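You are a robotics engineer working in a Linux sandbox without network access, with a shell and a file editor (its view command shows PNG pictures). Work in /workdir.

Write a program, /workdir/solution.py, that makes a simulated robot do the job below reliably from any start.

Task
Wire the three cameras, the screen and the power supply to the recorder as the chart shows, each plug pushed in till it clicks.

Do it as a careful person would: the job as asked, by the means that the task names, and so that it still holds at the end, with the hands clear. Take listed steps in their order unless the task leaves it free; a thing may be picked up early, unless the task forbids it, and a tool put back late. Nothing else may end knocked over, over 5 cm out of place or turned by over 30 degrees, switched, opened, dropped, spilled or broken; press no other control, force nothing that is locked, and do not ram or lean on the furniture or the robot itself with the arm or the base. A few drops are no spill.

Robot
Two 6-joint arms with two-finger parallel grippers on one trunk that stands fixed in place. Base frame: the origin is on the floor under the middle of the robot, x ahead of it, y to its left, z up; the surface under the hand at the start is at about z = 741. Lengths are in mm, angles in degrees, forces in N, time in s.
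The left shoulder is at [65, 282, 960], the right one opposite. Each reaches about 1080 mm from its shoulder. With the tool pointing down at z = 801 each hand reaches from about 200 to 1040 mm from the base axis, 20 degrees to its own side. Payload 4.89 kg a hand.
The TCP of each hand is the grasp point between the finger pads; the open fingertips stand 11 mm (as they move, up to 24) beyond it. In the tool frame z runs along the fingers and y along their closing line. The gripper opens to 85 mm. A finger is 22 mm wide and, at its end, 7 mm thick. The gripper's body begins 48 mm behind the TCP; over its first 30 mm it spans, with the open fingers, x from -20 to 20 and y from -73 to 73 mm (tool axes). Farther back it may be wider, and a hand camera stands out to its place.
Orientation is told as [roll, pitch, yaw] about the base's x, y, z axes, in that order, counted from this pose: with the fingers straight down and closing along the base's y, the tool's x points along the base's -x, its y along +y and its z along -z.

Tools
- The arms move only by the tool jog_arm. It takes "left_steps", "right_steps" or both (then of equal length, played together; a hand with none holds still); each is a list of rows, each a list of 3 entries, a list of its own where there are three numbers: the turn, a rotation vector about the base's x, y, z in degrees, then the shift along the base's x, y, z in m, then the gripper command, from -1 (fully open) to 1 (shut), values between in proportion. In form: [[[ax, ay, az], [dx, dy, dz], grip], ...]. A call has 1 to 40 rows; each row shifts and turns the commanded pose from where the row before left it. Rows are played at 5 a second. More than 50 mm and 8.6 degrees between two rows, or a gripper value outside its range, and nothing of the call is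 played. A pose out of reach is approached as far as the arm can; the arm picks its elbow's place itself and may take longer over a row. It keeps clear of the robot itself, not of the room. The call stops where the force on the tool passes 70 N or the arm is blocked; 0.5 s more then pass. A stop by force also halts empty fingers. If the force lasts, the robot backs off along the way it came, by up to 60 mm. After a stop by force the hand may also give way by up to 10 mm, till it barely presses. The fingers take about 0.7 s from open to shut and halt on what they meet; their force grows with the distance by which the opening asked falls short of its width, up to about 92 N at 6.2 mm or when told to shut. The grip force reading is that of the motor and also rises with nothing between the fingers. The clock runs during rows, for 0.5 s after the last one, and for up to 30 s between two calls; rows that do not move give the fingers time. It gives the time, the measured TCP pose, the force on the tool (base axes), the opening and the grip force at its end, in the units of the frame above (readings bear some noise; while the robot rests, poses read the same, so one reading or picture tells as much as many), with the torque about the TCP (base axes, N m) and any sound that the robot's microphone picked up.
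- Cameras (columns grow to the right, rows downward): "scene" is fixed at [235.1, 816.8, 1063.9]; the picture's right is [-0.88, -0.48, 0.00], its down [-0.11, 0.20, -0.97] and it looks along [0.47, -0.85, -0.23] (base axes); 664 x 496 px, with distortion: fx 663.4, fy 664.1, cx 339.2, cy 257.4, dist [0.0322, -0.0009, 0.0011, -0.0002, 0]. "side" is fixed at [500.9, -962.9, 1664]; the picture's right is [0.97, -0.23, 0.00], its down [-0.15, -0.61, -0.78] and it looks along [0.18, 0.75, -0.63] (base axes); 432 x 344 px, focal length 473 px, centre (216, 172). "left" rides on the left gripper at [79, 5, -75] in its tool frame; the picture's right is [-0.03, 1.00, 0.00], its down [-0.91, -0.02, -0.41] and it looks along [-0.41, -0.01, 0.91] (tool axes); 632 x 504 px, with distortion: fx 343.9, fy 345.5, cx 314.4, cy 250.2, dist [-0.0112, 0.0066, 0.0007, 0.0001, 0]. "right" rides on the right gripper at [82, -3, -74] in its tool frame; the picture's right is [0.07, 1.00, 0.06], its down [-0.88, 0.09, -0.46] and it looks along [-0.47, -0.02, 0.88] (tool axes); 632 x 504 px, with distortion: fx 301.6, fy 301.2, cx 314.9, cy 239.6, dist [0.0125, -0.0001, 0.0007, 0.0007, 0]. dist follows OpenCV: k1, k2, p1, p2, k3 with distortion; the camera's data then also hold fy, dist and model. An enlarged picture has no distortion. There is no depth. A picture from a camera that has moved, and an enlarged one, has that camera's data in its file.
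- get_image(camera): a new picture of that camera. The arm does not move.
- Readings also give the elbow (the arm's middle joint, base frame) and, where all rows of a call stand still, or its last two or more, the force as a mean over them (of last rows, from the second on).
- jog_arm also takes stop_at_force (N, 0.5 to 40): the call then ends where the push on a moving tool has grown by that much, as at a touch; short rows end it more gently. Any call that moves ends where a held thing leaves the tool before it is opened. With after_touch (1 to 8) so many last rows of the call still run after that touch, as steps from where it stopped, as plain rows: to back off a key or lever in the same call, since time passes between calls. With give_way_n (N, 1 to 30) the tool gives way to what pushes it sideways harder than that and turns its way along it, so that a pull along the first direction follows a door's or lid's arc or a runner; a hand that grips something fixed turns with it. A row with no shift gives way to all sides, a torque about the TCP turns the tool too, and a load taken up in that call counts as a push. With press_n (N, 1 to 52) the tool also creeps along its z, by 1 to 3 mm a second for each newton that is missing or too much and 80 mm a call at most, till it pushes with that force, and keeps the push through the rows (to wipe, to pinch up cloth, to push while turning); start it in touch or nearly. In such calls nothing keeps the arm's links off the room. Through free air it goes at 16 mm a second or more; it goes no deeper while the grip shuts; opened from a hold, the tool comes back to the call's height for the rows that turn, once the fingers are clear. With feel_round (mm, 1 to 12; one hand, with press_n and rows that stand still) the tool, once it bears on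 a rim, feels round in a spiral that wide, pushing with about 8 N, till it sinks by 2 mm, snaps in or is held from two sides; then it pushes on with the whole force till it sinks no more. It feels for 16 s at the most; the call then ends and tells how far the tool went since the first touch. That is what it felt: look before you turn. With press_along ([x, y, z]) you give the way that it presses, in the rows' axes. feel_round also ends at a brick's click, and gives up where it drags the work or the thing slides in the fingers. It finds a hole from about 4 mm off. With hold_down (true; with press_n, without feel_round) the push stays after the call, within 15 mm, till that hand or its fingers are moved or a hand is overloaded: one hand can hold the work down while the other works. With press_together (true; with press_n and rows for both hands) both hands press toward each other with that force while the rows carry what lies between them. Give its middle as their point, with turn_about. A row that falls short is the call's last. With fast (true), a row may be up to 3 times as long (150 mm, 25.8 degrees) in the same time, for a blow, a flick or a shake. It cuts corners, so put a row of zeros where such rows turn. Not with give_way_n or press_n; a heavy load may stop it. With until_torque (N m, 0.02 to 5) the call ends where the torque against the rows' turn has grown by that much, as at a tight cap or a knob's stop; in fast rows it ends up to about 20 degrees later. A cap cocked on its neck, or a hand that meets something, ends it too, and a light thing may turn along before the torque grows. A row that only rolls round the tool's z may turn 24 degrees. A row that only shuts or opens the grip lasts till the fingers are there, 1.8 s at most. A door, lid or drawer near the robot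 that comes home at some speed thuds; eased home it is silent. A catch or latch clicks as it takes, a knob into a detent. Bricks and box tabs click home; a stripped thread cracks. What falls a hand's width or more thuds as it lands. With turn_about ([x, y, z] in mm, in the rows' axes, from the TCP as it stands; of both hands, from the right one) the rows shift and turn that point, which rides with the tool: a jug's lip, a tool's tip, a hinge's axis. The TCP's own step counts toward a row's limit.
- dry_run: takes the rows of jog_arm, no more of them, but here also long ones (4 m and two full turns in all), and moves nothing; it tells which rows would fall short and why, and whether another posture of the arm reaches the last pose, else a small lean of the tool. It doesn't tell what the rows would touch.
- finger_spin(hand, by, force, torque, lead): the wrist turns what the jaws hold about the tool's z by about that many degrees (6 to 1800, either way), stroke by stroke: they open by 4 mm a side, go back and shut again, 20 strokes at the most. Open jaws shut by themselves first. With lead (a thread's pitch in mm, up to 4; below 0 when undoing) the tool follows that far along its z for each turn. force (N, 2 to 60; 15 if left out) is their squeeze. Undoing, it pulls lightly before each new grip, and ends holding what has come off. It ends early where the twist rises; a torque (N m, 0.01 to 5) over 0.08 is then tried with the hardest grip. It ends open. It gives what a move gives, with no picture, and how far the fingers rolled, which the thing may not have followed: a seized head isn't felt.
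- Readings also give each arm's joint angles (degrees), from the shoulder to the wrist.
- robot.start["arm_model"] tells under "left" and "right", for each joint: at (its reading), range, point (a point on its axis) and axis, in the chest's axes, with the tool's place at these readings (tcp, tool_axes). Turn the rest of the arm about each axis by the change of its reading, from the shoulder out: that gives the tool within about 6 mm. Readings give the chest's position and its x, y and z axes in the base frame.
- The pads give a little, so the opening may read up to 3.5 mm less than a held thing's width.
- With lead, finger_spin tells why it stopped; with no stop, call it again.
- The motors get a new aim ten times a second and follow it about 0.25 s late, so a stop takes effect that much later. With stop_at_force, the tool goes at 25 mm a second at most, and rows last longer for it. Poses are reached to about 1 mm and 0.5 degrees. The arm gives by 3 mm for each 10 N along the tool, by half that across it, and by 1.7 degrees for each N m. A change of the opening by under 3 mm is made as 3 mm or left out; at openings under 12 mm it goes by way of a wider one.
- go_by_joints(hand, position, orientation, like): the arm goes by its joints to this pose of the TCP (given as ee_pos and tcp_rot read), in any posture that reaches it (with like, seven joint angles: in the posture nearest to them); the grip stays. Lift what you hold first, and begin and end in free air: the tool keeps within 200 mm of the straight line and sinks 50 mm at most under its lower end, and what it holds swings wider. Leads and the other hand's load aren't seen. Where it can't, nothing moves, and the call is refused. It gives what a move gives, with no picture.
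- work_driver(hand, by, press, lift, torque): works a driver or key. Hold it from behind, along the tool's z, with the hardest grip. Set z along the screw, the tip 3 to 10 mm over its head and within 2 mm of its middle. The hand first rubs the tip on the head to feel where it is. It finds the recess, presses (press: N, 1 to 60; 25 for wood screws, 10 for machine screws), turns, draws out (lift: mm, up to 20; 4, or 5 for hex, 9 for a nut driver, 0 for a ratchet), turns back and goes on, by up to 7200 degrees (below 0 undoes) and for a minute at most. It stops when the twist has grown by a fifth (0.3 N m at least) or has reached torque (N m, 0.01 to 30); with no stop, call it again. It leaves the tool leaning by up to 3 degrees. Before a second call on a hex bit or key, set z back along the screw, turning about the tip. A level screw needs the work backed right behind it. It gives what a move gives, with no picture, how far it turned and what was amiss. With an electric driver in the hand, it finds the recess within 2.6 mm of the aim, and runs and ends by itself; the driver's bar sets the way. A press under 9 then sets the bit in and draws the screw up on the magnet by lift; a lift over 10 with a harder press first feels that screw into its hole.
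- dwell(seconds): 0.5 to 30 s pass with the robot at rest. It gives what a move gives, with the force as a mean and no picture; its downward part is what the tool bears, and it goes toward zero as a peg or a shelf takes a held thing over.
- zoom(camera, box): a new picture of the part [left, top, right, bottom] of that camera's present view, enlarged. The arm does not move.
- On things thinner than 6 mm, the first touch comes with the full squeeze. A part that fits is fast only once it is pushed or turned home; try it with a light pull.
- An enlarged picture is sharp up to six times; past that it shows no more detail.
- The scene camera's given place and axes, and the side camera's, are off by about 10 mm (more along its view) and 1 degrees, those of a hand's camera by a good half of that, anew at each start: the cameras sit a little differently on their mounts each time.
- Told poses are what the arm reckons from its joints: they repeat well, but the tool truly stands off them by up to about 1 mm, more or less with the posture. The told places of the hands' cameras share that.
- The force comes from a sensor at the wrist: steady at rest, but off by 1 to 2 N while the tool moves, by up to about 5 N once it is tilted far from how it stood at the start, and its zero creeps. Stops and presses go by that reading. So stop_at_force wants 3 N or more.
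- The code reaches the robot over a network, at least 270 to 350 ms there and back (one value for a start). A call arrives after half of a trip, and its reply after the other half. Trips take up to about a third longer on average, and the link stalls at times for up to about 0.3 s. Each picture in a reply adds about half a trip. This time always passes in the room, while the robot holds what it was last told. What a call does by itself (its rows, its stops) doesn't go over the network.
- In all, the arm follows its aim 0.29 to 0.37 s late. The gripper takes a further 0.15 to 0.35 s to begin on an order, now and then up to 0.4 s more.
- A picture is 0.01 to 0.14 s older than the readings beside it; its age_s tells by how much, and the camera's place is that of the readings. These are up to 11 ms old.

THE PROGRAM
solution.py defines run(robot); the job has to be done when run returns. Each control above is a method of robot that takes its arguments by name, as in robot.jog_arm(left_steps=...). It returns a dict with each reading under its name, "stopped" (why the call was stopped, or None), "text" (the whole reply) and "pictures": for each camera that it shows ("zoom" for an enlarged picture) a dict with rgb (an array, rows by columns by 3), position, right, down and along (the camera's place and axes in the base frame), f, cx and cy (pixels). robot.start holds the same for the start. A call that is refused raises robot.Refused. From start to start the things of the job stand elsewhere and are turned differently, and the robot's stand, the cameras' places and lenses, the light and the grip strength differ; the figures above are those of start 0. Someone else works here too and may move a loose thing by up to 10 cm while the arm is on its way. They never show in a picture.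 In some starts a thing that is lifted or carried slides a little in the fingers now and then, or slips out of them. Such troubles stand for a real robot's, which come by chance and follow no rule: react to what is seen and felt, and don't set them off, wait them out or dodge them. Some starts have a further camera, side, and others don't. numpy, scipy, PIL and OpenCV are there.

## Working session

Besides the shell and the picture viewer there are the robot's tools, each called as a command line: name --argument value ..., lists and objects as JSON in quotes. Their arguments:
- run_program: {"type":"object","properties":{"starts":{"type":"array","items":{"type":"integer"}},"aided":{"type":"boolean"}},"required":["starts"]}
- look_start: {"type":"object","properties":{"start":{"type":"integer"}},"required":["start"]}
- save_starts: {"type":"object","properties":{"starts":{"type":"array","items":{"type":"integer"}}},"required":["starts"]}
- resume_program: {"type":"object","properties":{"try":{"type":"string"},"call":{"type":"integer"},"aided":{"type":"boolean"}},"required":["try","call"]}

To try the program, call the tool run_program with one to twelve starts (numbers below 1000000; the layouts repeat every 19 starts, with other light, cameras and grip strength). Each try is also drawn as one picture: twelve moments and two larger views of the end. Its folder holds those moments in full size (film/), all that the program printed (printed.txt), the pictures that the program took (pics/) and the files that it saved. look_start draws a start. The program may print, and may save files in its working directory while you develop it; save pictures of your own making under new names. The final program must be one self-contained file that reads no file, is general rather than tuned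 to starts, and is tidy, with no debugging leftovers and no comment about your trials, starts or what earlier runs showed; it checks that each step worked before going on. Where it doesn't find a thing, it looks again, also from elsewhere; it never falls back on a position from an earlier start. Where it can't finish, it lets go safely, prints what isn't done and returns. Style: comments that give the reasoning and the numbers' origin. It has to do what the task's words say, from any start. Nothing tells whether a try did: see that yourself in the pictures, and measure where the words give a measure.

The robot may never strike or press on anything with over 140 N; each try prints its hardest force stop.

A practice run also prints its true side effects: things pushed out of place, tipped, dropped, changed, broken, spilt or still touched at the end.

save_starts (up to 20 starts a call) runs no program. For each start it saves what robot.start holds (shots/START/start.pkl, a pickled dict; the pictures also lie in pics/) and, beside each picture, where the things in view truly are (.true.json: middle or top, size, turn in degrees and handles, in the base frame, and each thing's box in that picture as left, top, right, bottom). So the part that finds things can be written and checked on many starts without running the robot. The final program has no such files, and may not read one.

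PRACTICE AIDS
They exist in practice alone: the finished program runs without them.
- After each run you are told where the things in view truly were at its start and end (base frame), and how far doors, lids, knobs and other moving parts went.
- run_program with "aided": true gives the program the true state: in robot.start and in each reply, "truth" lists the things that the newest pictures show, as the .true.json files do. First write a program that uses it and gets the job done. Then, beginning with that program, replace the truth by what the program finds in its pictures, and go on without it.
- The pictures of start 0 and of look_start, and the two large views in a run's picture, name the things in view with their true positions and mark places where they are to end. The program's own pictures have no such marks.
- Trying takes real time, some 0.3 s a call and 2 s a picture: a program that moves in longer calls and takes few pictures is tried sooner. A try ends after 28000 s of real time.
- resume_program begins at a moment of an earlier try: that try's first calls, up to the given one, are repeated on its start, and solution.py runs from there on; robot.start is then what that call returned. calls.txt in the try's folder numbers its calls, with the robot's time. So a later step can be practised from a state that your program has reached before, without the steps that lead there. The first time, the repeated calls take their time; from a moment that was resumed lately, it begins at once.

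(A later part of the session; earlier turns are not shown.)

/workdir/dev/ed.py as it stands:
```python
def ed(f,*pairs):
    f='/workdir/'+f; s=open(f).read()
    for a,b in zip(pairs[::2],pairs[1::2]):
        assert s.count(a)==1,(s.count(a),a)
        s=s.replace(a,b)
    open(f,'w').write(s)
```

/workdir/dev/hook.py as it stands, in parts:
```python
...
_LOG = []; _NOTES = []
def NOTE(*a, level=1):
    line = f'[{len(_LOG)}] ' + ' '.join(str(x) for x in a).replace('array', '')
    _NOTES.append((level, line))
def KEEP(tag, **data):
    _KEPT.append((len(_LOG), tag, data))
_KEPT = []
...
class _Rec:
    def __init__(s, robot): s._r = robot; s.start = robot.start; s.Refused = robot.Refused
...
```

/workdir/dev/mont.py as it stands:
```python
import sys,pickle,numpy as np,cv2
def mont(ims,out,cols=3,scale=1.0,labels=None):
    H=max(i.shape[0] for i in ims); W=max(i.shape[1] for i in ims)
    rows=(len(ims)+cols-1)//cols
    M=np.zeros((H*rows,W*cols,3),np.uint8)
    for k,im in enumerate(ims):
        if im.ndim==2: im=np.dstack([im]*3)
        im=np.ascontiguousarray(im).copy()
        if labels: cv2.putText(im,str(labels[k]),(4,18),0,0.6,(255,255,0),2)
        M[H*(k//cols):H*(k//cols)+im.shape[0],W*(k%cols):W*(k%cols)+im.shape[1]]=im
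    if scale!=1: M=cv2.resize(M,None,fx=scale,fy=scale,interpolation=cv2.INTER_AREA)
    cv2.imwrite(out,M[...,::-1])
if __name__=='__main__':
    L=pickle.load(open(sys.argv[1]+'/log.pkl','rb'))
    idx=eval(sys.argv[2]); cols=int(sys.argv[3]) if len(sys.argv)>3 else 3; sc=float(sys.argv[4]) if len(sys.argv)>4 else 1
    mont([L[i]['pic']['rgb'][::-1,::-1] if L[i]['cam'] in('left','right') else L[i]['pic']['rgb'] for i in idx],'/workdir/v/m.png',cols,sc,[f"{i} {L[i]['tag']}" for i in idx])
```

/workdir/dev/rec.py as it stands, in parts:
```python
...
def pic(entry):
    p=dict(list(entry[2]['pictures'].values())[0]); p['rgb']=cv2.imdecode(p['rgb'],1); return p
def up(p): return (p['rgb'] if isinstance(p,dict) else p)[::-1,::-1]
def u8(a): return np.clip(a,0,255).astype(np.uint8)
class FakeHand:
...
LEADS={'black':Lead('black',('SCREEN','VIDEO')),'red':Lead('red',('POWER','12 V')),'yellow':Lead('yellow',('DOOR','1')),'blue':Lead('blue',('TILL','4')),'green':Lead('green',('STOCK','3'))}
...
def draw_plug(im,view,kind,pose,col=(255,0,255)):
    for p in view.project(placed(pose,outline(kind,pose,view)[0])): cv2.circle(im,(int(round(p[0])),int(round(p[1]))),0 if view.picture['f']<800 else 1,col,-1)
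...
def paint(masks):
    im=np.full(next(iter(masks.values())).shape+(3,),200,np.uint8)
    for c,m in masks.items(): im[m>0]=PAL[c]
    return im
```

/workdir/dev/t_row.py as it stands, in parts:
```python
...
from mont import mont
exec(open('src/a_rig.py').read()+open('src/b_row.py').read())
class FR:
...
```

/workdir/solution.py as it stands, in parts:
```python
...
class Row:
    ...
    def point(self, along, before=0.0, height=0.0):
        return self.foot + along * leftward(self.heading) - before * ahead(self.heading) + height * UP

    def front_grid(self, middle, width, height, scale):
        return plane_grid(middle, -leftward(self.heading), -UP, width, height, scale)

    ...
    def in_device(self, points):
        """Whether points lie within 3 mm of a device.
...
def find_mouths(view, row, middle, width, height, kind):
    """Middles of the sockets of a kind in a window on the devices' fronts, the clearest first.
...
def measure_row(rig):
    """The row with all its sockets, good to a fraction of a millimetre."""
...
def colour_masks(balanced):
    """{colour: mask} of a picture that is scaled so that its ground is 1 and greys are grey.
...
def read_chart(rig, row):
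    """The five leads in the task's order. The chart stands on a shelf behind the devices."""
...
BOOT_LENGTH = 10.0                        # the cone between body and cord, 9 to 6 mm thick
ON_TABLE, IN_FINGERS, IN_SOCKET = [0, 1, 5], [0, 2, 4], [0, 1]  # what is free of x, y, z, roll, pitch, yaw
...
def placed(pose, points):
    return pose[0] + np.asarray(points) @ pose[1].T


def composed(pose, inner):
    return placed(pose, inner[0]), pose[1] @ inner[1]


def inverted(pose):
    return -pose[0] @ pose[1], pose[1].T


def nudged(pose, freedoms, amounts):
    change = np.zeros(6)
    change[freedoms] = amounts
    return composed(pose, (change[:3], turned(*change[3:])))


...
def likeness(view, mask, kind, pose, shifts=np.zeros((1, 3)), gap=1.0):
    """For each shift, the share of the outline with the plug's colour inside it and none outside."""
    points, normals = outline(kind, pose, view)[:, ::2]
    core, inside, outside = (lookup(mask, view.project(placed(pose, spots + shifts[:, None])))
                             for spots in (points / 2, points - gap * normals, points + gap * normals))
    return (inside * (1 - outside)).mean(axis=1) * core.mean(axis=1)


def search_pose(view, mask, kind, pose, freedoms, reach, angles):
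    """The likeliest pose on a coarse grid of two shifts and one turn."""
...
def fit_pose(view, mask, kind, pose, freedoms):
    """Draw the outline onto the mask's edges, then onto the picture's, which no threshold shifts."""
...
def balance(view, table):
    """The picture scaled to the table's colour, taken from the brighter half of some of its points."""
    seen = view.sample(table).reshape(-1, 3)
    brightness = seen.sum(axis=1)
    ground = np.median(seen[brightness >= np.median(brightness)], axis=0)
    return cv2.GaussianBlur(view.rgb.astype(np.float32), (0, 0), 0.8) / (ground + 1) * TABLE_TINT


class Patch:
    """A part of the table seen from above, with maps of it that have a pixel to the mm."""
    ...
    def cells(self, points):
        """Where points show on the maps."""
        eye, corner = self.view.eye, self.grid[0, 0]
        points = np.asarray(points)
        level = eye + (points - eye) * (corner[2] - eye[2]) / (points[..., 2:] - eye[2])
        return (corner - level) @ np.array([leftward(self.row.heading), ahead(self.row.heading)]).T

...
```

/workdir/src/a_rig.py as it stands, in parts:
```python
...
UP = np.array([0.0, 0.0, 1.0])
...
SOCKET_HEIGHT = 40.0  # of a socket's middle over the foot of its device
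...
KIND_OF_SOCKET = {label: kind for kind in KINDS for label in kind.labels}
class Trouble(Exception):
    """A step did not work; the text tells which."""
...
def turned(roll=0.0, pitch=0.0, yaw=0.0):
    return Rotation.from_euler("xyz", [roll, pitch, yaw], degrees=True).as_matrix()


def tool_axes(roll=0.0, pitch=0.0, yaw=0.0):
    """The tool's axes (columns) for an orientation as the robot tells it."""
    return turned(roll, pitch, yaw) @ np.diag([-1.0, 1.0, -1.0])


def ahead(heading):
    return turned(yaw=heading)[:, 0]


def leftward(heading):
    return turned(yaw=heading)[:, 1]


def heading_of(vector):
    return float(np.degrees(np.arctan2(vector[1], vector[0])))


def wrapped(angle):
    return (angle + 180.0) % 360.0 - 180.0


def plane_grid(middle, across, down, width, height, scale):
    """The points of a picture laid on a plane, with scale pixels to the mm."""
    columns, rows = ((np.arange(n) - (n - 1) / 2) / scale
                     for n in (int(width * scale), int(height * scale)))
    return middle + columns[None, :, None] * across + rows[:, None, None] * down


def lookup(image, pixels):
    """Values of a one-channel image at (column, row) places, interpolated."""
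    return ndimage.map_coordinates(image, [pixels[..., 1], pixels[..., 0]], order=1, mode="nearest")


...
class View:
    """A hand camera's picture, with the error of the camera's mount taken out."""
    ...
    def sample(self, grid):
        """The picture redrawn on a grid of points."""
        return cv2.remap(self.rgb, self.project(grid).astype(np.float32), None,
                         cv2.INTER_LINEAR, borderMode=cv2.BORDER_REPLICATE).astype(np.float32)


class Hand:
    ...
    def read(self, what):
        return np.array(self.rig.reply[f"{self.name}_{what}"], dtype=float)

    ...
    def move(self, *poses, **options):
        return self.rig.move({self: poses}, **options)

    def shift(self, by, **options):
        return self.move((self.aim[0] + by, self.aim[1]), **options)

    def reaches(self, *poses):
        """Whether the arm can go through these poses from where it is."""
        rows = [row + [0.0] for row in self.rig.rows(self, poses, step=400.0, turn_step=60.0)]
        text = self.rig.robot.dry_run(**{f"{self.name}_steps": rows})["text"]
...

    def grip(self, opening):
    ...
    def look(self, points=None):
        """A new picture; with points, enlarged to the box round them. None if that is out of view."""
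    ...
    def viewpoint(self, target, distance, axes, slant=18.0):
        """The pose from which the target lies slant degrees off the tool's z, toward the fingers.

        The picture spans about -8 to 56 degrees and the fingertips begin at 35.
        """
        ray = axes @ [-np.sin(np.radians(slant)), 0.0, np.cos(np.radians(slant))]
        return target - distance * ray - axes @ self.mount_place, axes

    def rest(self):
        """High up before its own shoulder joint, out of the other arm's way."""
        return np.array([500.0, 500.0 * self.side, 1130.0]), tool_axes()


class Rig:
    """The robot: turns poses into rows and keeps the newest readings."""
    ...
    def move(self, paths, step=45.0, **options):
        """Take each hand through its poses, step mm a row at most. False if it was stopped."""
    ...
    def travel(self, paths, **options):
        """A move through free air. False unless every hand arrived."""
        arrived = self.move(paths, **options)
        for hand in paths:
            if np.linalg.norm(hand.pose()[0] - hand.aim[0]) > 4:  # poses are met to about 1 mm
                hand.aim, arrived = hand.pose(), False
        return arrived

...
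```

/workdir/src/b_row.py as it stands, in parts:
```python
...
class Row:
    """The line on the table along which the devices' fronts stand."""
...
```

```bash
cd /workdir && cat > src/e_job.py <<'E'


# ---------------------------------------------------------------- handling plugs

FINGERTIP = 24.0     # beyond the TCP, with the fingers nearly shut
LEAN = 20.0          # the tool leans back so that its 75 mm body clears the devices
CARRY_HEIGHT = 62.0  # of a carried plug: just over the seated ones, and no height to fall from
PLAY = 7.0           # the fingers open by this much over a plug's width; sockets are 35 mm apart
HARDEST_PUSH = 58.0  # a plug takes up to 49 N, and the robot halts at 70


def raised(pose, by):
    return pose[0] + by * UP, pose[1]


def gripper_hull(opening):
    """Points on the outside of the fingers, their links, the body and the camera, in the tool's axes."""
    back = np.arange(0.0, 131.0, 5.0)
    half = opening / 2
    depth = np.interp(back, [0, 35, 40, 70, 90], [11, 11, 14, 20, 38])
    width = np.interp(back, [0, 5, 35, 50, 90], [half + 7, half + 13, half + 14, half + 31, 67])
    sides = [np.stack([x * depth, y * width, FINGERTIP - back], axis=1) for x, y in product((-1, 1), (-1, -0.5, 0, 0.5, 1))]
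    return np.vstack(sides + [list(product((60, 105), (-25, 0, 25), (-60, -100)))])


def finger_room(kind):
    """Points beside a plug, in its axes: where the pads close, and where the 13 mm fingers stand."""
    half = kind.body[1] / 2
    return [np.array([(x, side * y, 0) for x in range(-16, 11, 2) for side in (-1, 1) for y in np.arange(half + 2, half + reach, 1.5)])
            for reach in (PLAY / 2 + 2, PLAY / 2 + 13)]


def crowding(patch, clutter, kind, plug):
    """The area in mm2 of cords in the pads' way and of other plugs under the fingers."""
    level = plug[0], turned(yaw=heading_of(plug[1][:, 0]))
    return 3 * sum(lookup(things, patch.cells(placed(level, spots))).sum() for things, spots in zip(clutter, finger_room(kind)))


class Wiring:
    """The job's steps. Each raises Trouble if it did not work, with nothing left in the hand."""

    def __init__(self, rig, row):
        self.rig, self.row = rig, row
        self.inward = ahead(row.heading)
        self.seated = set()  # labels of the sockets whose plugs have clicked
        self.looks = 0

    def plug_pose(self, label, gap=0.0):
        """The pose of a plug whose body is gap short of home."""
        return self.row.sockets[label] - (KIND_OF_SOCKET[label].body[0] / 2 + gap) * self.inward, turned(yaw=self.row.heading)

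    def grip_pose(self, place, heading, lean, clearance):
        """The tool's pose with its fingertips, 22 mm wide, beside a place and just clear of the table."""
        axes = tool_axes(pitch=-lean, yaw=heading)
        height = self.row.foot[2] + clearance + 11 * np.sin(np.radians(lean))
        return np.append(place[:2], height) - FINGERTIP * axes[:, 2], axes

    def is_clear(self, pose, opening):
        """Whether the gripper keeps off the devices and the seated plugs."""
        points = placed(pose, gripper_hull(opening))
        near_plug = (np.abs(placed(inverted(self.plug_pose(label, 10)), points)) < (30, 13, 10) for label in self.seated)
        return not (self.row.in_device(points).any() or any(near.all(axis=1).any() for near in near_plug))

    def hands_for(self, place):
        """Each hand in turn, the nearer first, with the other out of its way."""
        for hand in sorted(self.rig.hands, key=lambda hand: -hand.side * place[1]):
            other = self.rig.other(hand)
            if np.linalg.norm(other.aim[0] - other.rest()[0]) > 5:
                self.rig.travel({other: [other.rest()]})
            yield hand

    # ------------------------------------------------------------ looking

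    def look_down(self, hands, middle, width, depth):
        """A Patch as seen by the first hand that gets over it, from a new side each time."""
        self.looks += 1
        roll = (0, 4, -4)[self.looks % 3]
        for hand in hands:
            for lean in (0, 10, 20):  # leaning back lengthens the reach
                # 45 degrees of the picture are free of the fingers, and at 350 mm the hand clears the screen.
                pose = hand.viewpoint(middle, max(1.3 * depth, 350), tool_axes(roll, -lean, self.row.heading), slant=12)
                if hand.reaches(pose) and self.rig.travel({hand: [pose]}):
                    patch = Patch(hand, self.row, middle, width, depth)
                    KEEP('patch', hand=hand.name, pose=hand.pose(), args=(middle, width, depth), seated=set(self.seated))  # DEV
                    return patch
        raise Trouble("no view of that part of the table")

    def loose_plugs(self, patch, lead):
        return patch.plugs(lead, [self.plug_pose(label) for label in lead.ends if label in self.seated])

    def choose(self, lead):
        """The next plug of a lead and its socket: left plug to left socket, so that the cord does not cross."""
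        row = self.row
        labels = sorted(set(lead.ends) - self.seated, key=lambda label: row.along(row.sockets[label]))
        home = np.mean([row.along(row.sockets[label]) for label in lead.ends])
        found = []
        for along in [home] + sorted((-400, 0, 400), key=lambda along: abs(along - home)):
            middle = row.point(along, before=150)
            patch = self.look_down(self.hands_for(middle), middle, 600, 400)
            for plug in self.loose_plugs(patch, lead):
                if all(np.linalg.norm(plug[0] - other[0]) > 10 for other, _ in found):
                    found.append((plug, crowding(patch, patch.clutter(lead, plug), lead.kind, plug) > 10))
            if len(found) >= len(labels):
                break
        if not found:
            raise Trouble("no loose plug found")
        pairs = zip(sorted(found[:len(labels)], key=lambda seen: row.along(seen[0][0])), labels)
        # A free plug first, as its going may free the other; then the one that drags the other least.
        (plug, _), label = min(pairs, key=lambda pair: (pair[0][1], np.linalg.norm(pair[0][0][0] - row.sockets[pair[1]])))
        return plug, label

    def measure_hold(self, hand, lead, held):
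        """The plug's pose in the tool, as the hand's camera sees it; held is how it sat before."""
        expected = composed(hand.pose(), held)
        view = hand.look(placed(expected, list(product((-36, 30), (-20, 20), (-20, 20)))))
        ray = expected[0] - view.eye
        beyond = view.eye + ray * (self.row.foot[2] - view.eye[2]) / ray[2]
        mask = np.float32(colour_masks(balance(view, plane_grid(beyond, ahead(0), leftward(0), 100, 100, 0.2)))[lead.colour])
        guesses = expected, search_pose(view, mask, lead.kind, expected, IN_FINGERS, 9, range(-30, 31, 5))
        fits = [fit_pose(view, mask, lead.kind, guess, IN_FINGERS + [1]) for guess in guesses]
        scores = [likeness(view, mask, lead.kind, fit, gap=0.5)[0] for fit in fits]
        KEEP('hold', hand=hand.name, pose=hand.pose(), held=held, colour=lead.colour)  # DEV
        NOTE('hold', np.round(scores, 2), 'expected', OFF(lead, expected), 'fits', [OFF(lead, f) for f in fits])  # DEV
        if lead.colour == 'black': return held  # DEV
        return composed(inverted(hand.pose()), fits[int(scores[1] > scores[0] + 0.03)])

    def sight_socket(self, hand, label):
        """The socket's place as this camera has it now, so that its errors and the arm's cancel."""
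        place = self.row.sockets[label]
        view = hand.look(self.row.front_grid(place - 20 * UP, 70, 70, 0.5))
        KEEP('sight', hand=hand.name, pose=hand.pose(), label=label)  # DEV
        for mouth in find_mouths(view, self.row, place, 26, 20, KIND_OF_SOCKET[label]):
            ray = mouth - view.eye
            seen = view.eye + ray * ((place - view.eye) @ self.inward) / (ray @ self.inward)
            NOTE('sight', label, (seen - place).round(2))  # DEV
            if np.linalg.norm(seen - place) < 3:
                return seen
        return place

    # ------------------------------------------------------------ taking and laying down

    def above(self, pose):
        return raised(pose, self.row.foot[2] + CARRY_HEIGHT + FINGERTIP - pose[0][2])

    def lower(self, hand, pose):
        """Go down onto a pose from the carrying height, halting at a touch. How far it stayed short."""
        if not self.rig.travel({hand: [self.above(pose)]}, step=25 if hand.opening == 0 else 45):
            return np.inf
        if not hand.move(pose, step=5, stop_at_force=5):
            hand.shift(1.5 * UP)
        return hand.pose()[0][2] - pose[0][2]

    def let_go(self, hand):
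        """Open just enough and draw the fingers out, up and away from the devices."""
        if hand.opening == 0:
            hand.grip(max(float(hand.read("grip_width")) + PLAY, 14))
        pose = hand.aim
        rise = max(self.above(pose)[0][2] - pose[0][2], 30)
        hand.shift(rise * UP - 5 * self.inward, step=15, stop_at_force=25)

    def take(self, hand, pose, opening):
        """Shut the fingers at a pose. The width of what they hold."""
        hand.opening = opening
        self.rig.travel({hand: [raised(self.above(pose), 50)]})
        if self.lower(hand, pose) > 6.5:  # a finger may stand on a cord, but on nothing taller
            self.let_go(hand)
            raise Trouble("something is in the fingers' way")
        hand.grip(0)
        return float(hand.read("grip_width"))

    def lay_down(self, hand, pose):
        hand.move(self.above(hand.aim), step=15)
        self.lower(hand, pose)
        self.let_go(hand)

    def draw_clear(self, hand, patch, lead, plug, label):
        """Take a plug that the fingers cannot get at by its cord, and lay it in the open."""
        row, clutter = self.row, patch.clutter(lead, plug)
        pads = np.array(list(product(range(-12, 13, 3), range(-20, 21, 2), [0])))
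        grips = []
        for count, cord in enumerate(patch.cord(lead, plug)[2:]):
            things, plugs = (lookup(kind, patch.cells(placed(cord, pads))) for kind in clutter)
            cost = 2 * count + things[np.abs(pads[:, 1]) < 9].sum() * 3 + things[np.abs(pads[:, 1]) < 15].sum() + 10 * plugs.sum()
            heading = row.heading + wrapped(2 * (heading_of(cord[1][:, 0]) - row.heading)) / 2
            grips.append((cost, self.grip_pose(cord[0], heading, lean=0, clearance=0.7)))
        grips = [pose for _, pose in sorted(grips, key=lambda grip: grip[0]) if self.is_clear(pose, 16)]
        hand, grip = next(((hand, pose) for hand in self.hands_for(plug[0]) for pose in grips[:1] + grips[-1:]
                           if hand.reaches(self.above(pose), pose)), (None, None))
        if grip is None:
            raise Trouble("neither the plug nor its cord can be reached")
        # The new place: room all round, nose toward the devices, not far off, and toward its socket.
        crowd = cv2.GaussianBlur(np.maximum(clutter[0] + clutter[1], ~patch.seen), (0, 0), 5)
        around = np.array(list(product(range(-30, 25, 4), range(-32, 33, 4), [0])))
        wanted = wrapped(row.heading - heading_of(plug[1][:, 0]))
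        goal, places = self.plug_pose(label, 110)[0], []
        for turn, x, y in product({0, np.clip(wanted, -35, 35), np.clip(wanted, -70, 70)}, *[range(-80, 81, 10)] * 2):
            new = plug[0] + (x, y, 0), turned(yaw=heading_of(plug[1][:, 0]) + turn)
            cost = (4 * lookup(crowd, patch.cells(placed(new, around))).sum() + 0.5 * abs(np.hypot(x, y) - 40) + 0.3 * abs(wanted - turn)
                    + 0.3 * np.linalg.norm(new[0] - goal) + 2 * max(0, abs(row.before(new[0]) - 170) - 90))
            places.append((cost, turn, new[0]))
        _, turn, place = min(places, key=lambda place: place[0])
        NOTE('draw', hand.name, 'grip', placed(inverted(plug), grip[0]).round(), 'by', (place - plug[0]).round(), round(turn))  # DEV
        width = self.take(hand, grip, 16)
        NOTE('cord width', width)  # DEV
        if not 1 < width < 8:
            self.let_go(hand)
            raise Trouble("the cord was missed")
        self.lay_down(hand, composed((place + UP, turned(yaw=turn)), (grip[0] - plug[0], grip[1])))

    def roll_over(self, hand, plug):
        """Lay a held plug that lay on its side down at a slant, from which it tips onto a broad face."""
        level = plug[0], turned(yaw=heading_of(plug[1][:, 0]))
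        tool = composed(inverted(level), hand.aim)
        way = 1 if self.looks % 4 < 2 else -1  # a twisted cord undoes one of the two ways
        poses = [composed(nudged(level, [2, 3], [9, roll]), tool) for roll in (58 * way, -58 * way)]
        self.lay_down(hand, next((pose for pose in poses if self.is_clear(pose, 30) and hand.reaches(self.above(pose), pose)), hand.aim))

    # ------------------------------------------------------------ plugging in

    def push_home(self, hand, kind, home):
        """Push the held plug in till it clicks; home is the tool's pose then. False if it did not."""
        clicks, zero = self.rig.clicks, hand.read("wrist_force")

        def short():
            return (home[0] - hand.pose()[0]) @ self.inward

        def load():
            return hand.read("wrist_force") - zero

        hand.move((home[0] - 4 * self.inward, home[1]), step=2, stop_at_force=12)
        NOTE('entered', round(kind.nose[0] - short(), 1), load())  # DEV
        if short() > kind.nose[0] - 2.5:  # it bears on the socket's rim
            self.rig.move({hand: []}, press_n=15, feel_round=3, press_along=self.inward.tolist())
            hand.aim = hand.pose()
            NOTE('felt', round(kind.nose[0] - short(), 1), load())  # DEV
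        for _ in range(16):
            push = -load() @ self.inward
            if push > (25 if self.rig.clicks > clicks else HARDEST_PUSH - 6) or short() < -5:
                break
            # The arm gives 0.3 mm for each N: a step adds 7 N at most, and eases what presses sideways.
            sideways = load() + push * self.inward
            hand.shift(2 * self.inward + 0.05 * sideways)
            NOTE('push', round(short(), 1), load(), self.rig.clicks - clicks, level=2)  # DEV
        NOTE('pushed', round(short(), 1), load(), 'click', self.rig.clicks - clicks, 'off', ((hand.pose()[0] - home[0]) @ turned(yaw=self.row.heading)).round(1))  # DEV
        hand.shift(min((hand.pose()[0] - hand.aim[0]) @ self.inward + 0.5, 0) * self.inward)
        return self.rig.clicks > clicks

    def insert(self, hand, lead, label, held):
        """Carry the held plug to its socket and seat it. False if it did not click."""
        kind = lead.kind

        def tool_at(gap, offset=0.0):
            place, axes = self.plug_pose(label, gap)
            return composed((place + offset, axes), inverted(held))

        if not hand.move(self.above(hand.aim), self.above(tool_at(135)), step=20):
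            return False
        held = self.measure_hold(hand, lead, held)
        if not self.is_clear(tool_at(2), kind.body[1]):
            return False
        before = tool_at(kind.nose[0] + 22)  # from here the mouth shows over the plug's nose
        if not hand.move(self.above(before), before, step=20):
            return False
        offset = self.sight_socket(hand, label) - self.row.sockets[label]
        hand.move(tool_at(kind.nose[0] + 5, offset), step=6)
        if self.push_home(hand, kind, tool_at(0, offset)):
            return True
        hand.move(before, step=4, stop_at_force=20)
        return False

    def advance(self, lead, fussy):
        """Seat one more plug of a lead, or else make it easier to take. If not fussy, cords beside it do not matter."""
        plug, label = self.choose(lead)
        kind, socket = lead.kind, self.row.sockets[label]
        pushing = raised(self.grip_pose(socket, self.row.heading, LEAN, 0), SOCKET_HEIGHT)
        hand = next((hand for hand in self.hands_for(plug[0] + socket) if hand.reaches(pushing)), None)
        if hand is None:
            raise Trouble(f"{label} is out of reach")
        patch = self.look_down([hand], placed(plug, [-20, 0, 0]), 300, 240)
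        plug = min(self.loose_plugs(patch, lead), key=lambda seen: np.linalg.norm(seen[0] - plug[0]), default=None)
        if plug is None:
            raise Trouble("the plug is no longer where it was")
        # Fingertips 3 mm behind the body's middle stay 8 mm off the device when the plug is home.
        grip = self.grip_pose(placed(plug, [-3, 0, 0]), heading_of(plug[1][:, 0]), LEAN, clearance=1.2)
        opening = kind.body[1] + PLAY
        crowded = fussy and crowding(patch, patch.clutter(lead, plug), kind, plug) > 10
        NOTE('==', lead.colour, label, hand.name, plug[0].round(), round(heading_of(plug[1][:, 0])), 'off', OFF(lead, plug), 'crowd', round(crowding(patch, patch.clutter(lead, plug), kind, plug)), 'clear', self.is_clear(grip, opening))  # DEV
        if crowded or not self.is_clear(grip, opening) or not hand.reaches(self.above(grip), grip, self.above(pushing)):
            return self.draw_clear(hand, patch, lead, plug, label)
        width = self.take(hand, grip, opening)
        NOTE('width', width, 'short', (hand.pose()[0] - grip[0]).round(1))  # DEV
        if not kind.body[2] - 3.5 < width < kind.body[1] + 1.5:  # the pads may give by 3.5 mm
            self.let_go(hand)
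            raise Trouble("the plug was missed")
        if not kind.round and width < np.mean(kind.body[1:]) - 0.4:
            return self.roll_over(hand, plug)
        place, axes = composed(inverted(hand.pose()), (plug[0], turned(yaw=heading_of(hand.pose()[1][:, 2]))))
        if not self.insert(hand, lead, label, (place * (1, 0, 1), tool_axes(pitch=-LEAN).T)):  # the pads centre it
            self.lay_down(hand, grip)
            raise Trouble(f"the plug did not go into {label}")
        self.let_go(hand)
        self.seated.add(label)

    def wire(self, leads):
        for lead in leads * 2:
            setbacks = 0
            while setbacks < 4 and not self.seated.issuperset(lead.ends):
                count = len(self.seated)
                try:
                    self.advance(lead, fussy=setbacks % 3 < 2)
                except Trouble as trouble:
                    print(f"{lead.colour} lead: {trouble}")
                    NOTE('TROUBLE', trouble)  # DEV
                setbacks = 0 if len(self.seated) > count else setbacks + 1


def run(robot):
    rig = Rig(robot)
    row = measure_row(rig)
    KEEP('row', foot=row.foot, heading=row.heading, sockets=row.sockets, left=rig.left.mount_error, right=rig.right.mount_error)  # DEV
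    leads = read_chart(rig, row)
    job = Wiring(rig, row)
    job.wire(leads)
    rig.travel({hand: [hand.rest()] for hand in rig.hands})
    print("seated", len(job.seated))
E
cat > /tmp/e.py <<'E'
import sys; sys.path.insert(0,'dev')
from ed import ed
ed('dev/hook.py','''_KEPT = []
''','''_KEPT = []
def OFF(lead, pose):
    """estimate minus truth, in the plug's axes: x, y, z, pitch (abs), yaw"""
    truth = next((c['truth'] for n, k, c in _LOG[::-1] if n in ('zoom', 'get_image') and 'truth' in c), None)
    T = [t for t in truth or [] if t['name'] == lead.colour + ' plug']
    if not T: return None
    c = placed(pose, [(lead.kind.nose[0] - BOOT_LENGTH) / 2, 0, 0])
    t = min(T, key=lambda t: np.linalg.norm(c - t['centre']))
    return np.append((c - t['centre']) @ turned(yaw=t['yaw'] + 90), [np.degrees(np.arcsin(pose[1][2, 0])), 90 - t['tilt'], wrapped(heading_of(pose[1][:, 0]) - t['yaw'] - 90)]).round(1).tolist()
''')
ed('src/a_rig.py','''        NOTE('dry', self.name, [p[0].round() for p in poses], repr(text), level=2)  # DEV
        return "short" not in text
''','''        if "fall short" in text: NOTE('dry', self.name, [p[0].round() for p in poses], text[28:150])  # DEV
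        return "fall short" not in text
''')
E
python /tmp/e.py; cat > dev/build.sh <<'E'
cd /workdir; cat src/*.py "$@" dev/hook.py > solution.py; python -c "import ast;ast.parse(open('solution.py').read())"
E
sh dev/build.sh
```

```text
(no output)
```

run_program --starts '[3,12]' --aided true

```text
start 3: the program ran to its end; ended at 1905 s after 1102 calls; force stops 1, the hardest at 77 N; side effects: none; picture: runs/009_start3/film.png
truly, at the start (base frame, mm): red lead middle [621.0, 224.0, 749.0]; red plug middle [700.0, 297.0, 752.0], turned -73.0 degrees; red plug middle [766.0, 259.0, 752.0], turned -74.0 degrees; black lead middle [663.0, 48.0, 749.0]; black plug middle [793.0, 9.0, 752.0], turned -134.0 degrees; black plug middle [756.0, -12.0, 752.0], turned -117.0 degrees; yellow lead middle [695.0, -92.0, 749.0]; yellow plug middle [799.0, -73.0, 753.0], turned -98.0 degrees; yellow plug middle [842.0, -101.0, 753.0], turned -90.0 degrees; blue lead middle [691.0, -336.0, 749.0]; blue plug middle [796.0, -287.0, 753.0], turned -90.0 degrees; blue plug middle [838.0, -353.0, 753.0], turned -82.0 degrees; green lead middle [616.0, -422.0, 750.0]; green plug middle [723.0, -345.0, 753.0], turned -101.0 degrees; green plug middle [762.0, -490.0, 753.0], turned -91.0 degrees
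truly, at the end (base frame, mm): red lead middle [647.0, 243.0, 749.0]; red plug middle [718.0, 321.0, 752.0], turned -77.0 degrees; red plug middle [816.0, 229.0, 752.0], turned -93.0 degrees; black lead middle [756.0, 46.0, 763.0]; black plug middle [880.0, 141.0, 786.0], turned -91.0 degrees; black plug middle [875.0, -20.0, 785.0], turned -95.0 degrees; yellow lead middle [750.0, -165.0, 764.0]; yellow plug middle [876.0, -77.0, 786.0], turned -90.0 degrees; yellow plug middle [872.0, -264.0, 786.0], turned -91.0 degrees; blue lead middle [763.0, -303.0, 760.0]; blue plug middle [874.0, -182.0, 786.0], turned -91.0 degrees; blue plug middle [870.0, -349.0, 786.0], turned -91.0 degrees; green lead middle [761.0, -292.0, 764.0]; green plug middle [875.0, -148.0, 786.0], turned -89.0 degrees; green plug middle [869.0, -433.0, 786.0], turned -92.0 degrees
yellow lead: the plug did not go into 1
yellow lead: the plug did not go into 1
yellow lead: the plug did not go into 1
yellow lead: the plug did not go into 1
green lead: the plug did not go into 3
green lead: the cord was missed
blue lead: the plug did not go into TILL
blue lead: the plug did not go into TILL
blue lead: the plug did not go into TILL
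black lead: the plug did not go into VIDEO
black lead: the plug did not go into SCREEN
black lead: the plug did not go into SCREEN
black lead: the plug did not go into SCREEN
red lead: the plug did not go into POWER
red lead: the plug did not go into POWER
red lead: the plug did not go into POWER
red lead: the plug did not go into POWER
red lead: the plug did not go into POWER
red lead: the plug did not go into POWER
red lead: the plug did not go into POWER
red lead: the plug did not go into POWER
seated 8
real 2196 cpu 77

start 12: the program ran to its end; ended at 1243 s after 806 calls; force stops 0; side effects: none; picture: runs/009_start12/film.png
truly, at the start (base frame, mm): red lead middle [626.0, 79.0, 742.0]; red plug middle [639.0, 211.0, 745.0], turned -17.0 degrees; red plug middle [764.0, 144.0, 743.0], turned -44.0 degrees; black lead middle [622.0, 39.0, 741.0]; black plug middle [769.0, -20.0, 743.0], turned -101.0 degrees; black plug middle [676.0, -43.0, 743.0], turned -129.0 degrees; yellow lead middle [630.0, -103.0, 740.0]; yellow plug middle [773.0, -87.0, 744.0], turned -97.0 degrees; yellow plug middle [736.0, -189.0, 744.0], turned -116.0 degrees; blue lead middle [570.0, -277.0, 740.0]; blue plug middle [712.0, -272.0, 744.0], turned -118.0 degrees; blue plug middle [674.0, -359.0, 744.0], turned -122.0 degrees; green lead middle [554.0, -443.0, 740.0]; green plug middle [689.0, -491.0, 744.0], turned -110.0 degrees; green plug middle [630.0, -536.0, 744.0], turned -126.0 degrees
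truly, at the end (base frame, mm): red lead middle [714.0, 104.0, 753.0]; red plug middle [836.0, 214.0, 777.0], turned -94.0 degrees; red plug middle [814.0, -40.0, 778.0], turned -95.0 degrees; black lead middle [694.0, 5.0, 753.0]; black plug middle [824.0, 75.0, 776.0], turned -95.0 degrees; black plug middle [810.0, -87.0, 776.0], turned -95.0 degrees; yellow lead middle [643.0, -132.0, 747.0]; yellow plug middle [807.0, -143.0, 777.0], turned -94.0 degrees; yellow plug middle [714.0, -207.0, 744.0], turned -106.0 degrees; blue lead middle [569.0, -279.0, 740.0]; blue plug middle [703.0, -268.0, 744.0], turned -115.0 degrees; blue plug middle [680.0, -363.0, 744.0], turned -122.0 degrees; green lead middle [683.0, -332.0, 758.0]; green plug middle [801.0, -213.0, 777.0], turned -93.0 degrees; green plug middle [776.0, -497.0, 777.0], turned -97.0 degrees
yellow lead: the plug did not go into 1
yellow lead: the plug did not go into DOOR
yellow lead: the plug did not go into DOOR
yellow lead: the plug did not go into DOOR
yellow lead: the plug did not go into DOOR
blue lead: the plug did not go into 4
blue lead: the plug did not go into 4
blue lead: the plug did not go into 4
blue lead: the plug did not go into 4
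yellow lead: the plug did not go into DOOR
yellow lead: the plug did not go into DOOR
yellow lead: the plug did not go into DOOR
blue lead: the plug did not go into 4
blue lead: the plug did not go into 4
blue lead: the plug did not go into 4
blue lead: the plug did not go into 4
seated 7
real 1626 cpu 65
```

```bash
cd /workdir; grep -v "calib\|scan\|bar\|lines" runs/009_start3/notes.txt | cut -c1-260 | head -44
```

```text
[83] both {}
[118] both {'VIDEO': ([ 0.3,  0.5, -0.3]), '12 V': ([ 0.3,  0.7, -0.5])}
[137] == yellow 1 right [797. -72. 753.] -9 off [-0.9, 0.4, 0.2, 0.0, 0.0, -0.5] crowd 0 clear True
[142] width 16.9 short [-0.1  1.  -0.2]
[144] hold [0.44 0.42] expected [-1.0, 0.1, 0.3, 0.1, 0.0, -0.3] fits [[6.9, 0.1, -4.6, 4.0, 0.0, -0.3], [6.5, 0.0, -5.6, -2.7, 0.0, -0.3]]
[146] sight 1 [ 0.01  0.32 -0.84]
[148] entered 7.3 [-4.4 -1.2 -0.1]
[156] pushed 4.7 [-53.2  -5.5   5.8] click 0 off [-4.7  1.7  0.4]
[163] TROUBLE the plug did not go into 1
[170] == yellow 1 right [798. -71. 753.] -8 off [-1.0, -0.1, 0.2, 0.0, 0.0, 0.1] crowd 0 clear True
[175] width 17.3 short [ 0.3  1.5 -0.5]
[177] hold [0.46 0.41] expected [-1.2, 0.2, 0.1, -0.3, 0.0, -0.2] fits [[7.0, 0.2, -5.0, 3.7, 0.0, -0.2], [6.3, 0.1, -5.7, -2.8, 0.0, -0.2]]
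[179] sight 1 [ 0.01  0.26 -0.83]
[181] entered 7.4 [-6.2 -1.5  0.3]
[190] pushed 4.5 [-60.   -5.7   6.7] click 0 off [-4.5  2.4  0.5]
[197] TROUBLE the plug did not go into 1
[204] == yellow 1 right [798. -68. 753.] -8 off [-0.9, 0.9, 0.2, 0.0, 0.0, 0.4] crowd 0 clear True
[208]   jog 259.7 ('r', [786.7, -64.3, 772.3], [0.0, -20.2, -7.5], 'F', [0.1, -0.6, 1.3], 'w', 24.5) ["stopped in row 13 (right hand): the force on the tool changed by as much as was asked; the commanded pose now lies on the row's line, as far along as the too
[210] width 16.9 short [-0.1  2.   0.7]
[212] hold [0.37 0.38] expected [-0.7, -0.3, -0.3, -0.2, 0.0, -0.2] fits [[8.2, -0.3, -5.1, 3.9, 0.0, -0.2], [7.5, -0.4, -5.9, -2.9, 0.0, -0.2]]
[214] sight 1 [ 0.01  0.26 -0.94]
[216] entered 8.2 [ 0.   0.  -0.1]
[229] pushed -3.7 [-58.   -4.9   4. ] click 0 off [ 3.7  0.1 -2.7]
[231]   jog 296.8 ('r', [857.0, -76.4, 808.1], [0.0, -15.8, -1.0], 'F', [-7.5, -1.6, -0.6], 'w', 16.9) ["stopped in row 4 (right hand): the force on the tool changed by as much as was asked; the commanded pose now lies on the row's line, as far along as the to
[236] TROUBLE the plug did not go into 1
[243] == yellow 1 right [800. -68. 753.] -8 off [-0.7, 0.2, 0.2, 0.0, 0.0, -0.3] crowd 0 clear True
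[248] width 16.9 short [ 1.9 -0.8  0.2]
[250] hold [0.27 0.32] expected [-0.9, 0.3, -0.0, 0.5, 0.0, -0.4] fits [[7.5, 0.1, -4.6, 4.4, 0.0, -0.4], [6.6, 0.1, -5.6, -4.6, 0.0, -0.4]]
[254]   jog 340.8 ('r', [850.8, -75.9, 810.3], [-0.2, -24.9, -1.3], 'F', [-1.1, 0.2, 1.0], 'w', 16.9) ["stopped in row 9 (right hand): the force on the tool changed by as much as was asked; the commanded pose now lies on the row's line, as far along as the too
[254] entered 7.6 [-1.2  0.6  0.7]
[263] pushed 4.3 [-55.8  -4.6   7.7] click 0 off [-4.3  0.5  1.4]
[270] TROUBLE the plug did not go into 1
[277] == green STOCK right [ 760. -489.  753.] -1 off [-0.8, 0.5, 0.2, 0.0, 0.0, 0.3] crowd 0 clear True
[282] width 16.9 short [ 0.2  0.8 -0.7]
[284] hold [0.8  0.79] expected [-0.4, 0.1, 0.0, -0.1, 0.0, -0.0] fits [[7.1, 0.1, -4.4, 3.9, 0.0, -0.0], [7.0, 0.0, -4.4, 3.8, 0.0, -0.0]]
[286] sight STOCK [-0.02 -0.72 -0.39]
[288] entered 7.7 [-2.9 -0.9 -0.4]
[298]   jog 417.6 ('r', [857.2, -433.3, 806.9], [0.1, -15.1, -1.3], 'F', [-30.2, 0.1, 1.0], 'w', 17.3) ['heard: snap']
[298] pushed -6.4 [-29.8   0.8   0.7] click 1 off [ 6.4 -0.4 -3. ]
[308] == green 3 right [ 735. -321.  753.] 5 off [-0.9, 0.5, 0.2, 0.0, 0.0, 0.5] crowd 0 clear True
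[313] width 16.9 short [-1.   0.8 -0.7]
[315] hold [0.71 0.72] expected [-1.0, 0.4, -0.4, -0.1, -2.0, -0.2] fits [[7.2, 0.1, -5.2, 5.5, -2.0, -0.3], [7.1, 0.1, -5.1, 5.5, -2.0, -0.3]]
[317] sight 3 [-0.   -0.03 -0.82]
[319] entered 7.3 [-2.7 -0.6 -0.3]
```

```bash
cd /workdir && cat >> dev/rec.py <<'E'
def ctx(d):
    S,L,K=load(d); r=[x for n,t,x in K if t=='row'][0]
    return S,L,K,r,Row(r['foot'],r['heading'],r['sockets'])
def lastpic(L,n):
    while not L[n-1][2]['pictures']: n-=1
    return pic(L[n-1]),L[n-1][2].get('truth')
def extract(runs,out):
    D=[]
    for d in runs:
        S,L,K,r,row=ctx(d)
        for n,tag,x in K:
            if tag in('hold','sight','patch'):
                m=n
                while not L[m-1][2]['pictures']: m-=1
                D.append(dict(x,run=d,n=n,tag=tag,entry=L[m-1],err=r[x['hand']],row=(r['foot'],r['heading'],r['sockets'])))
    pickle.dump(D,open(out,'wb'))
def vw(x): return View(pic(x['entry']),x['err'])
E
cat > /tmp/t.py <<'E'
exec(open('dev/rec.py').read())
extract(['009_start3','009_start12'],'/tmp/d9.pkl')
D=pickle.load(open('/tmp/d9.pkl','rb')); ims=[];ms=[]
for c in ('yellow','green','black','red'):
    x=[x for x in D if x['tag']=='hold' and x['colour']==c][0]; v=vw(x); e=composed(x['pose'],x['held']); im=v.rgb.copy()
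    draw_plug(im,v,LEADS[c].kind,e); ims.append(up(im)[:,90:-90])
    ray=e[0]-v.eye; b=v.eye+ray*(x['row'][0][2]-v.eye[2])/ray[2]
    ms.append(up(paint(colour_masks(balance(v,plane_grid(b,ahead(0),leftward(0),100,100,.2)))))[:,90:-90])
mont(ims+ms,'v/a.png',4,1)
E
python /tmp/t.py
```

```text
(no output)
```

View /workdir/v/a.png

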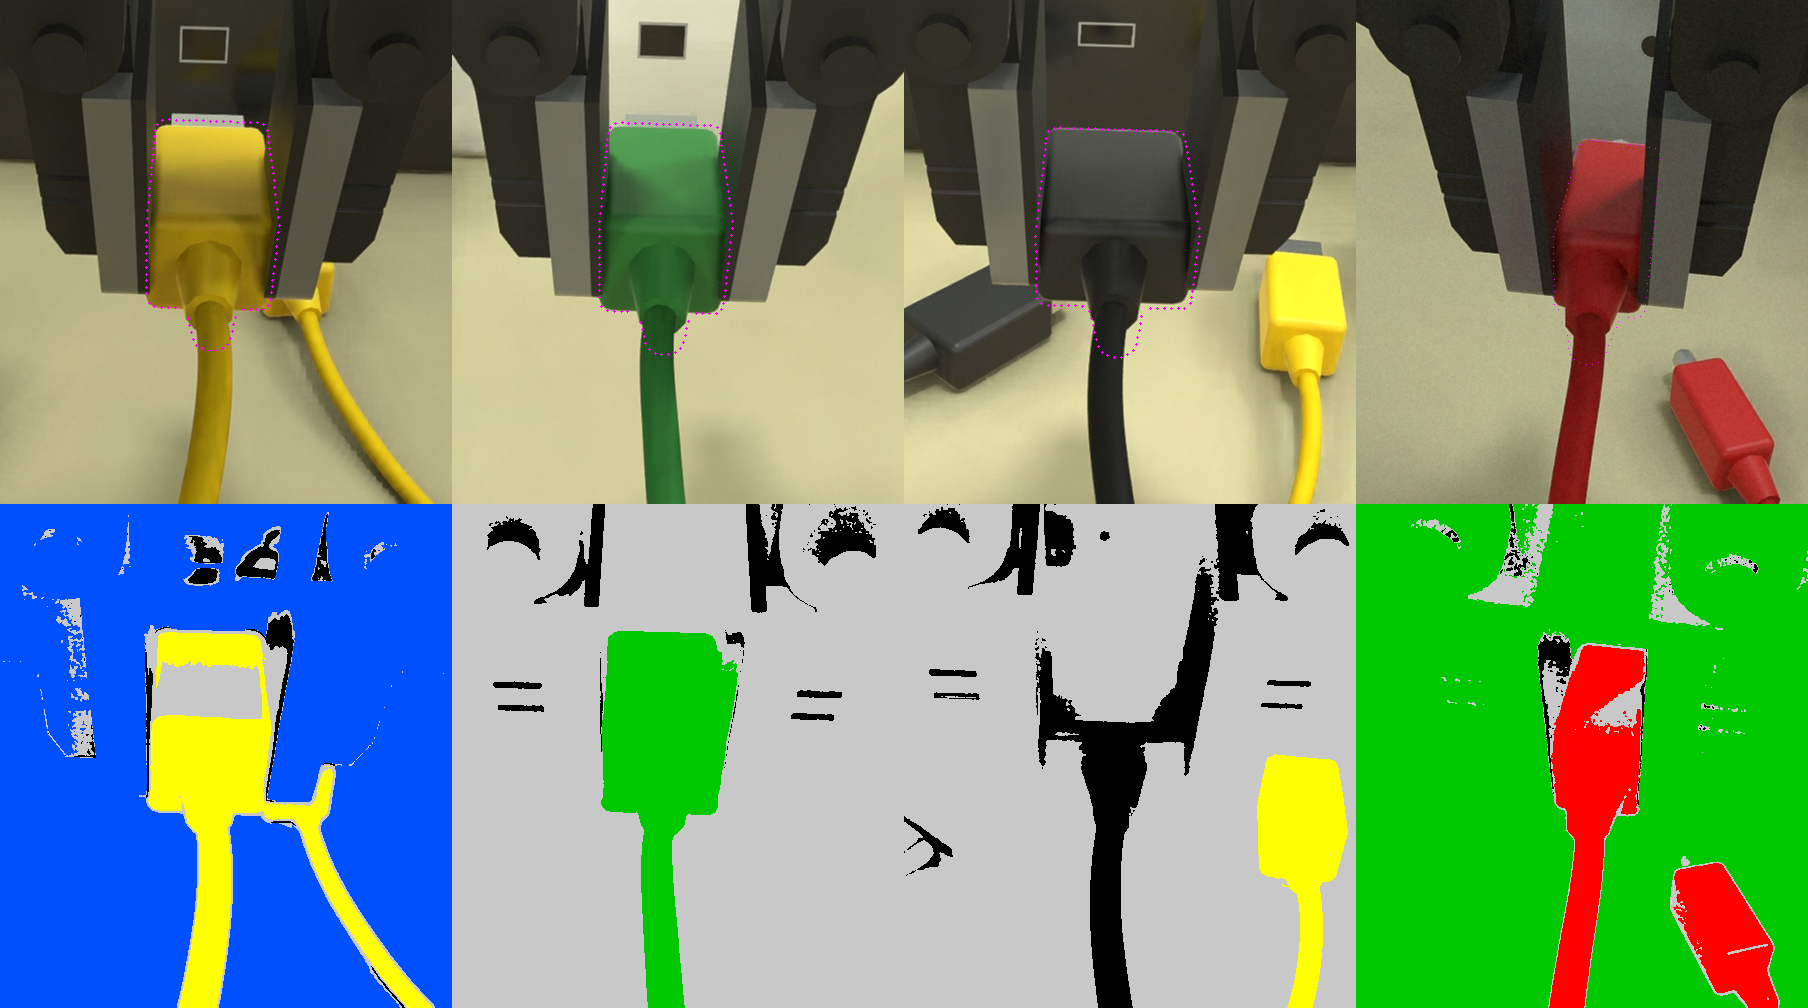

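```bash
cd /workdir && cat > /tmp/t.py <<'E'
exec(open('dev/rec.py').read())
D=pickle.load(open('/tmp/d9.pkl','rb')); ims=[]
for run in ('009_start3','009_start12'):
  for c in ('yellow','green','black','red'):
    x=[x for x in D if x['tag']=='hold' and x['colour']==c and x['run']==run][0]; v=vw(x); e=composed(x['pose'],x['held']); k=LEADS[c].kind
    g=plane_grid(placed(e,[-15,0,0]),-e[1][:,1],-e[1][:,2],30,30,14); im=u8(v.sample(g)*(2.2 if c=='black' else 1.2))
    for i in range(-14,15):
        cv2.line(im,(210+14*i,205 if i%5 else 195),(210+14*i,215),(255,255,255),1); cv2.line(im,(205 if i%5 else 195,210+14*i),(215,210+14*i),(255,255,255),1)
    ims.append(im)
for c in ('yellow','green','black','red'):
    h=[x for x in D if x['tag']=='hold' and x['colour']==c and x['run']=='009_start3'][0]
    x=[x for x in D if x['tag']=='patch' and x['n']<h['n'] and x['run']=='009_start3'][-1]; v=vw(x)
    P=Patch(FakeHand(v,x['pose']),Row(*x['row']),*x['args']); e=min(P.plugs(LEADS[c],[]),key=lambda p:np.linalg.norm(p[0]-x['args'][0]))
    g=plane_grid(placed(e,[0,0,3]),-e[1][:,1],-e[1][:,0],60,60,7); im=u8(v.sample(g))
    for i in range(-29,30):
        cv2.line(im,(210+7*i,205 if i%5 else 195),(210+7*i,215),(255,255,255),1); cv2.line(im,(205 if i%5 else 195,210+7*i),(215,210+7*i),(255,255,255),1)
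    ims.append(im)
mont(ims,'v/a.png',4,1)
E
python /tmp/t.py
```

```text
(no output)
```

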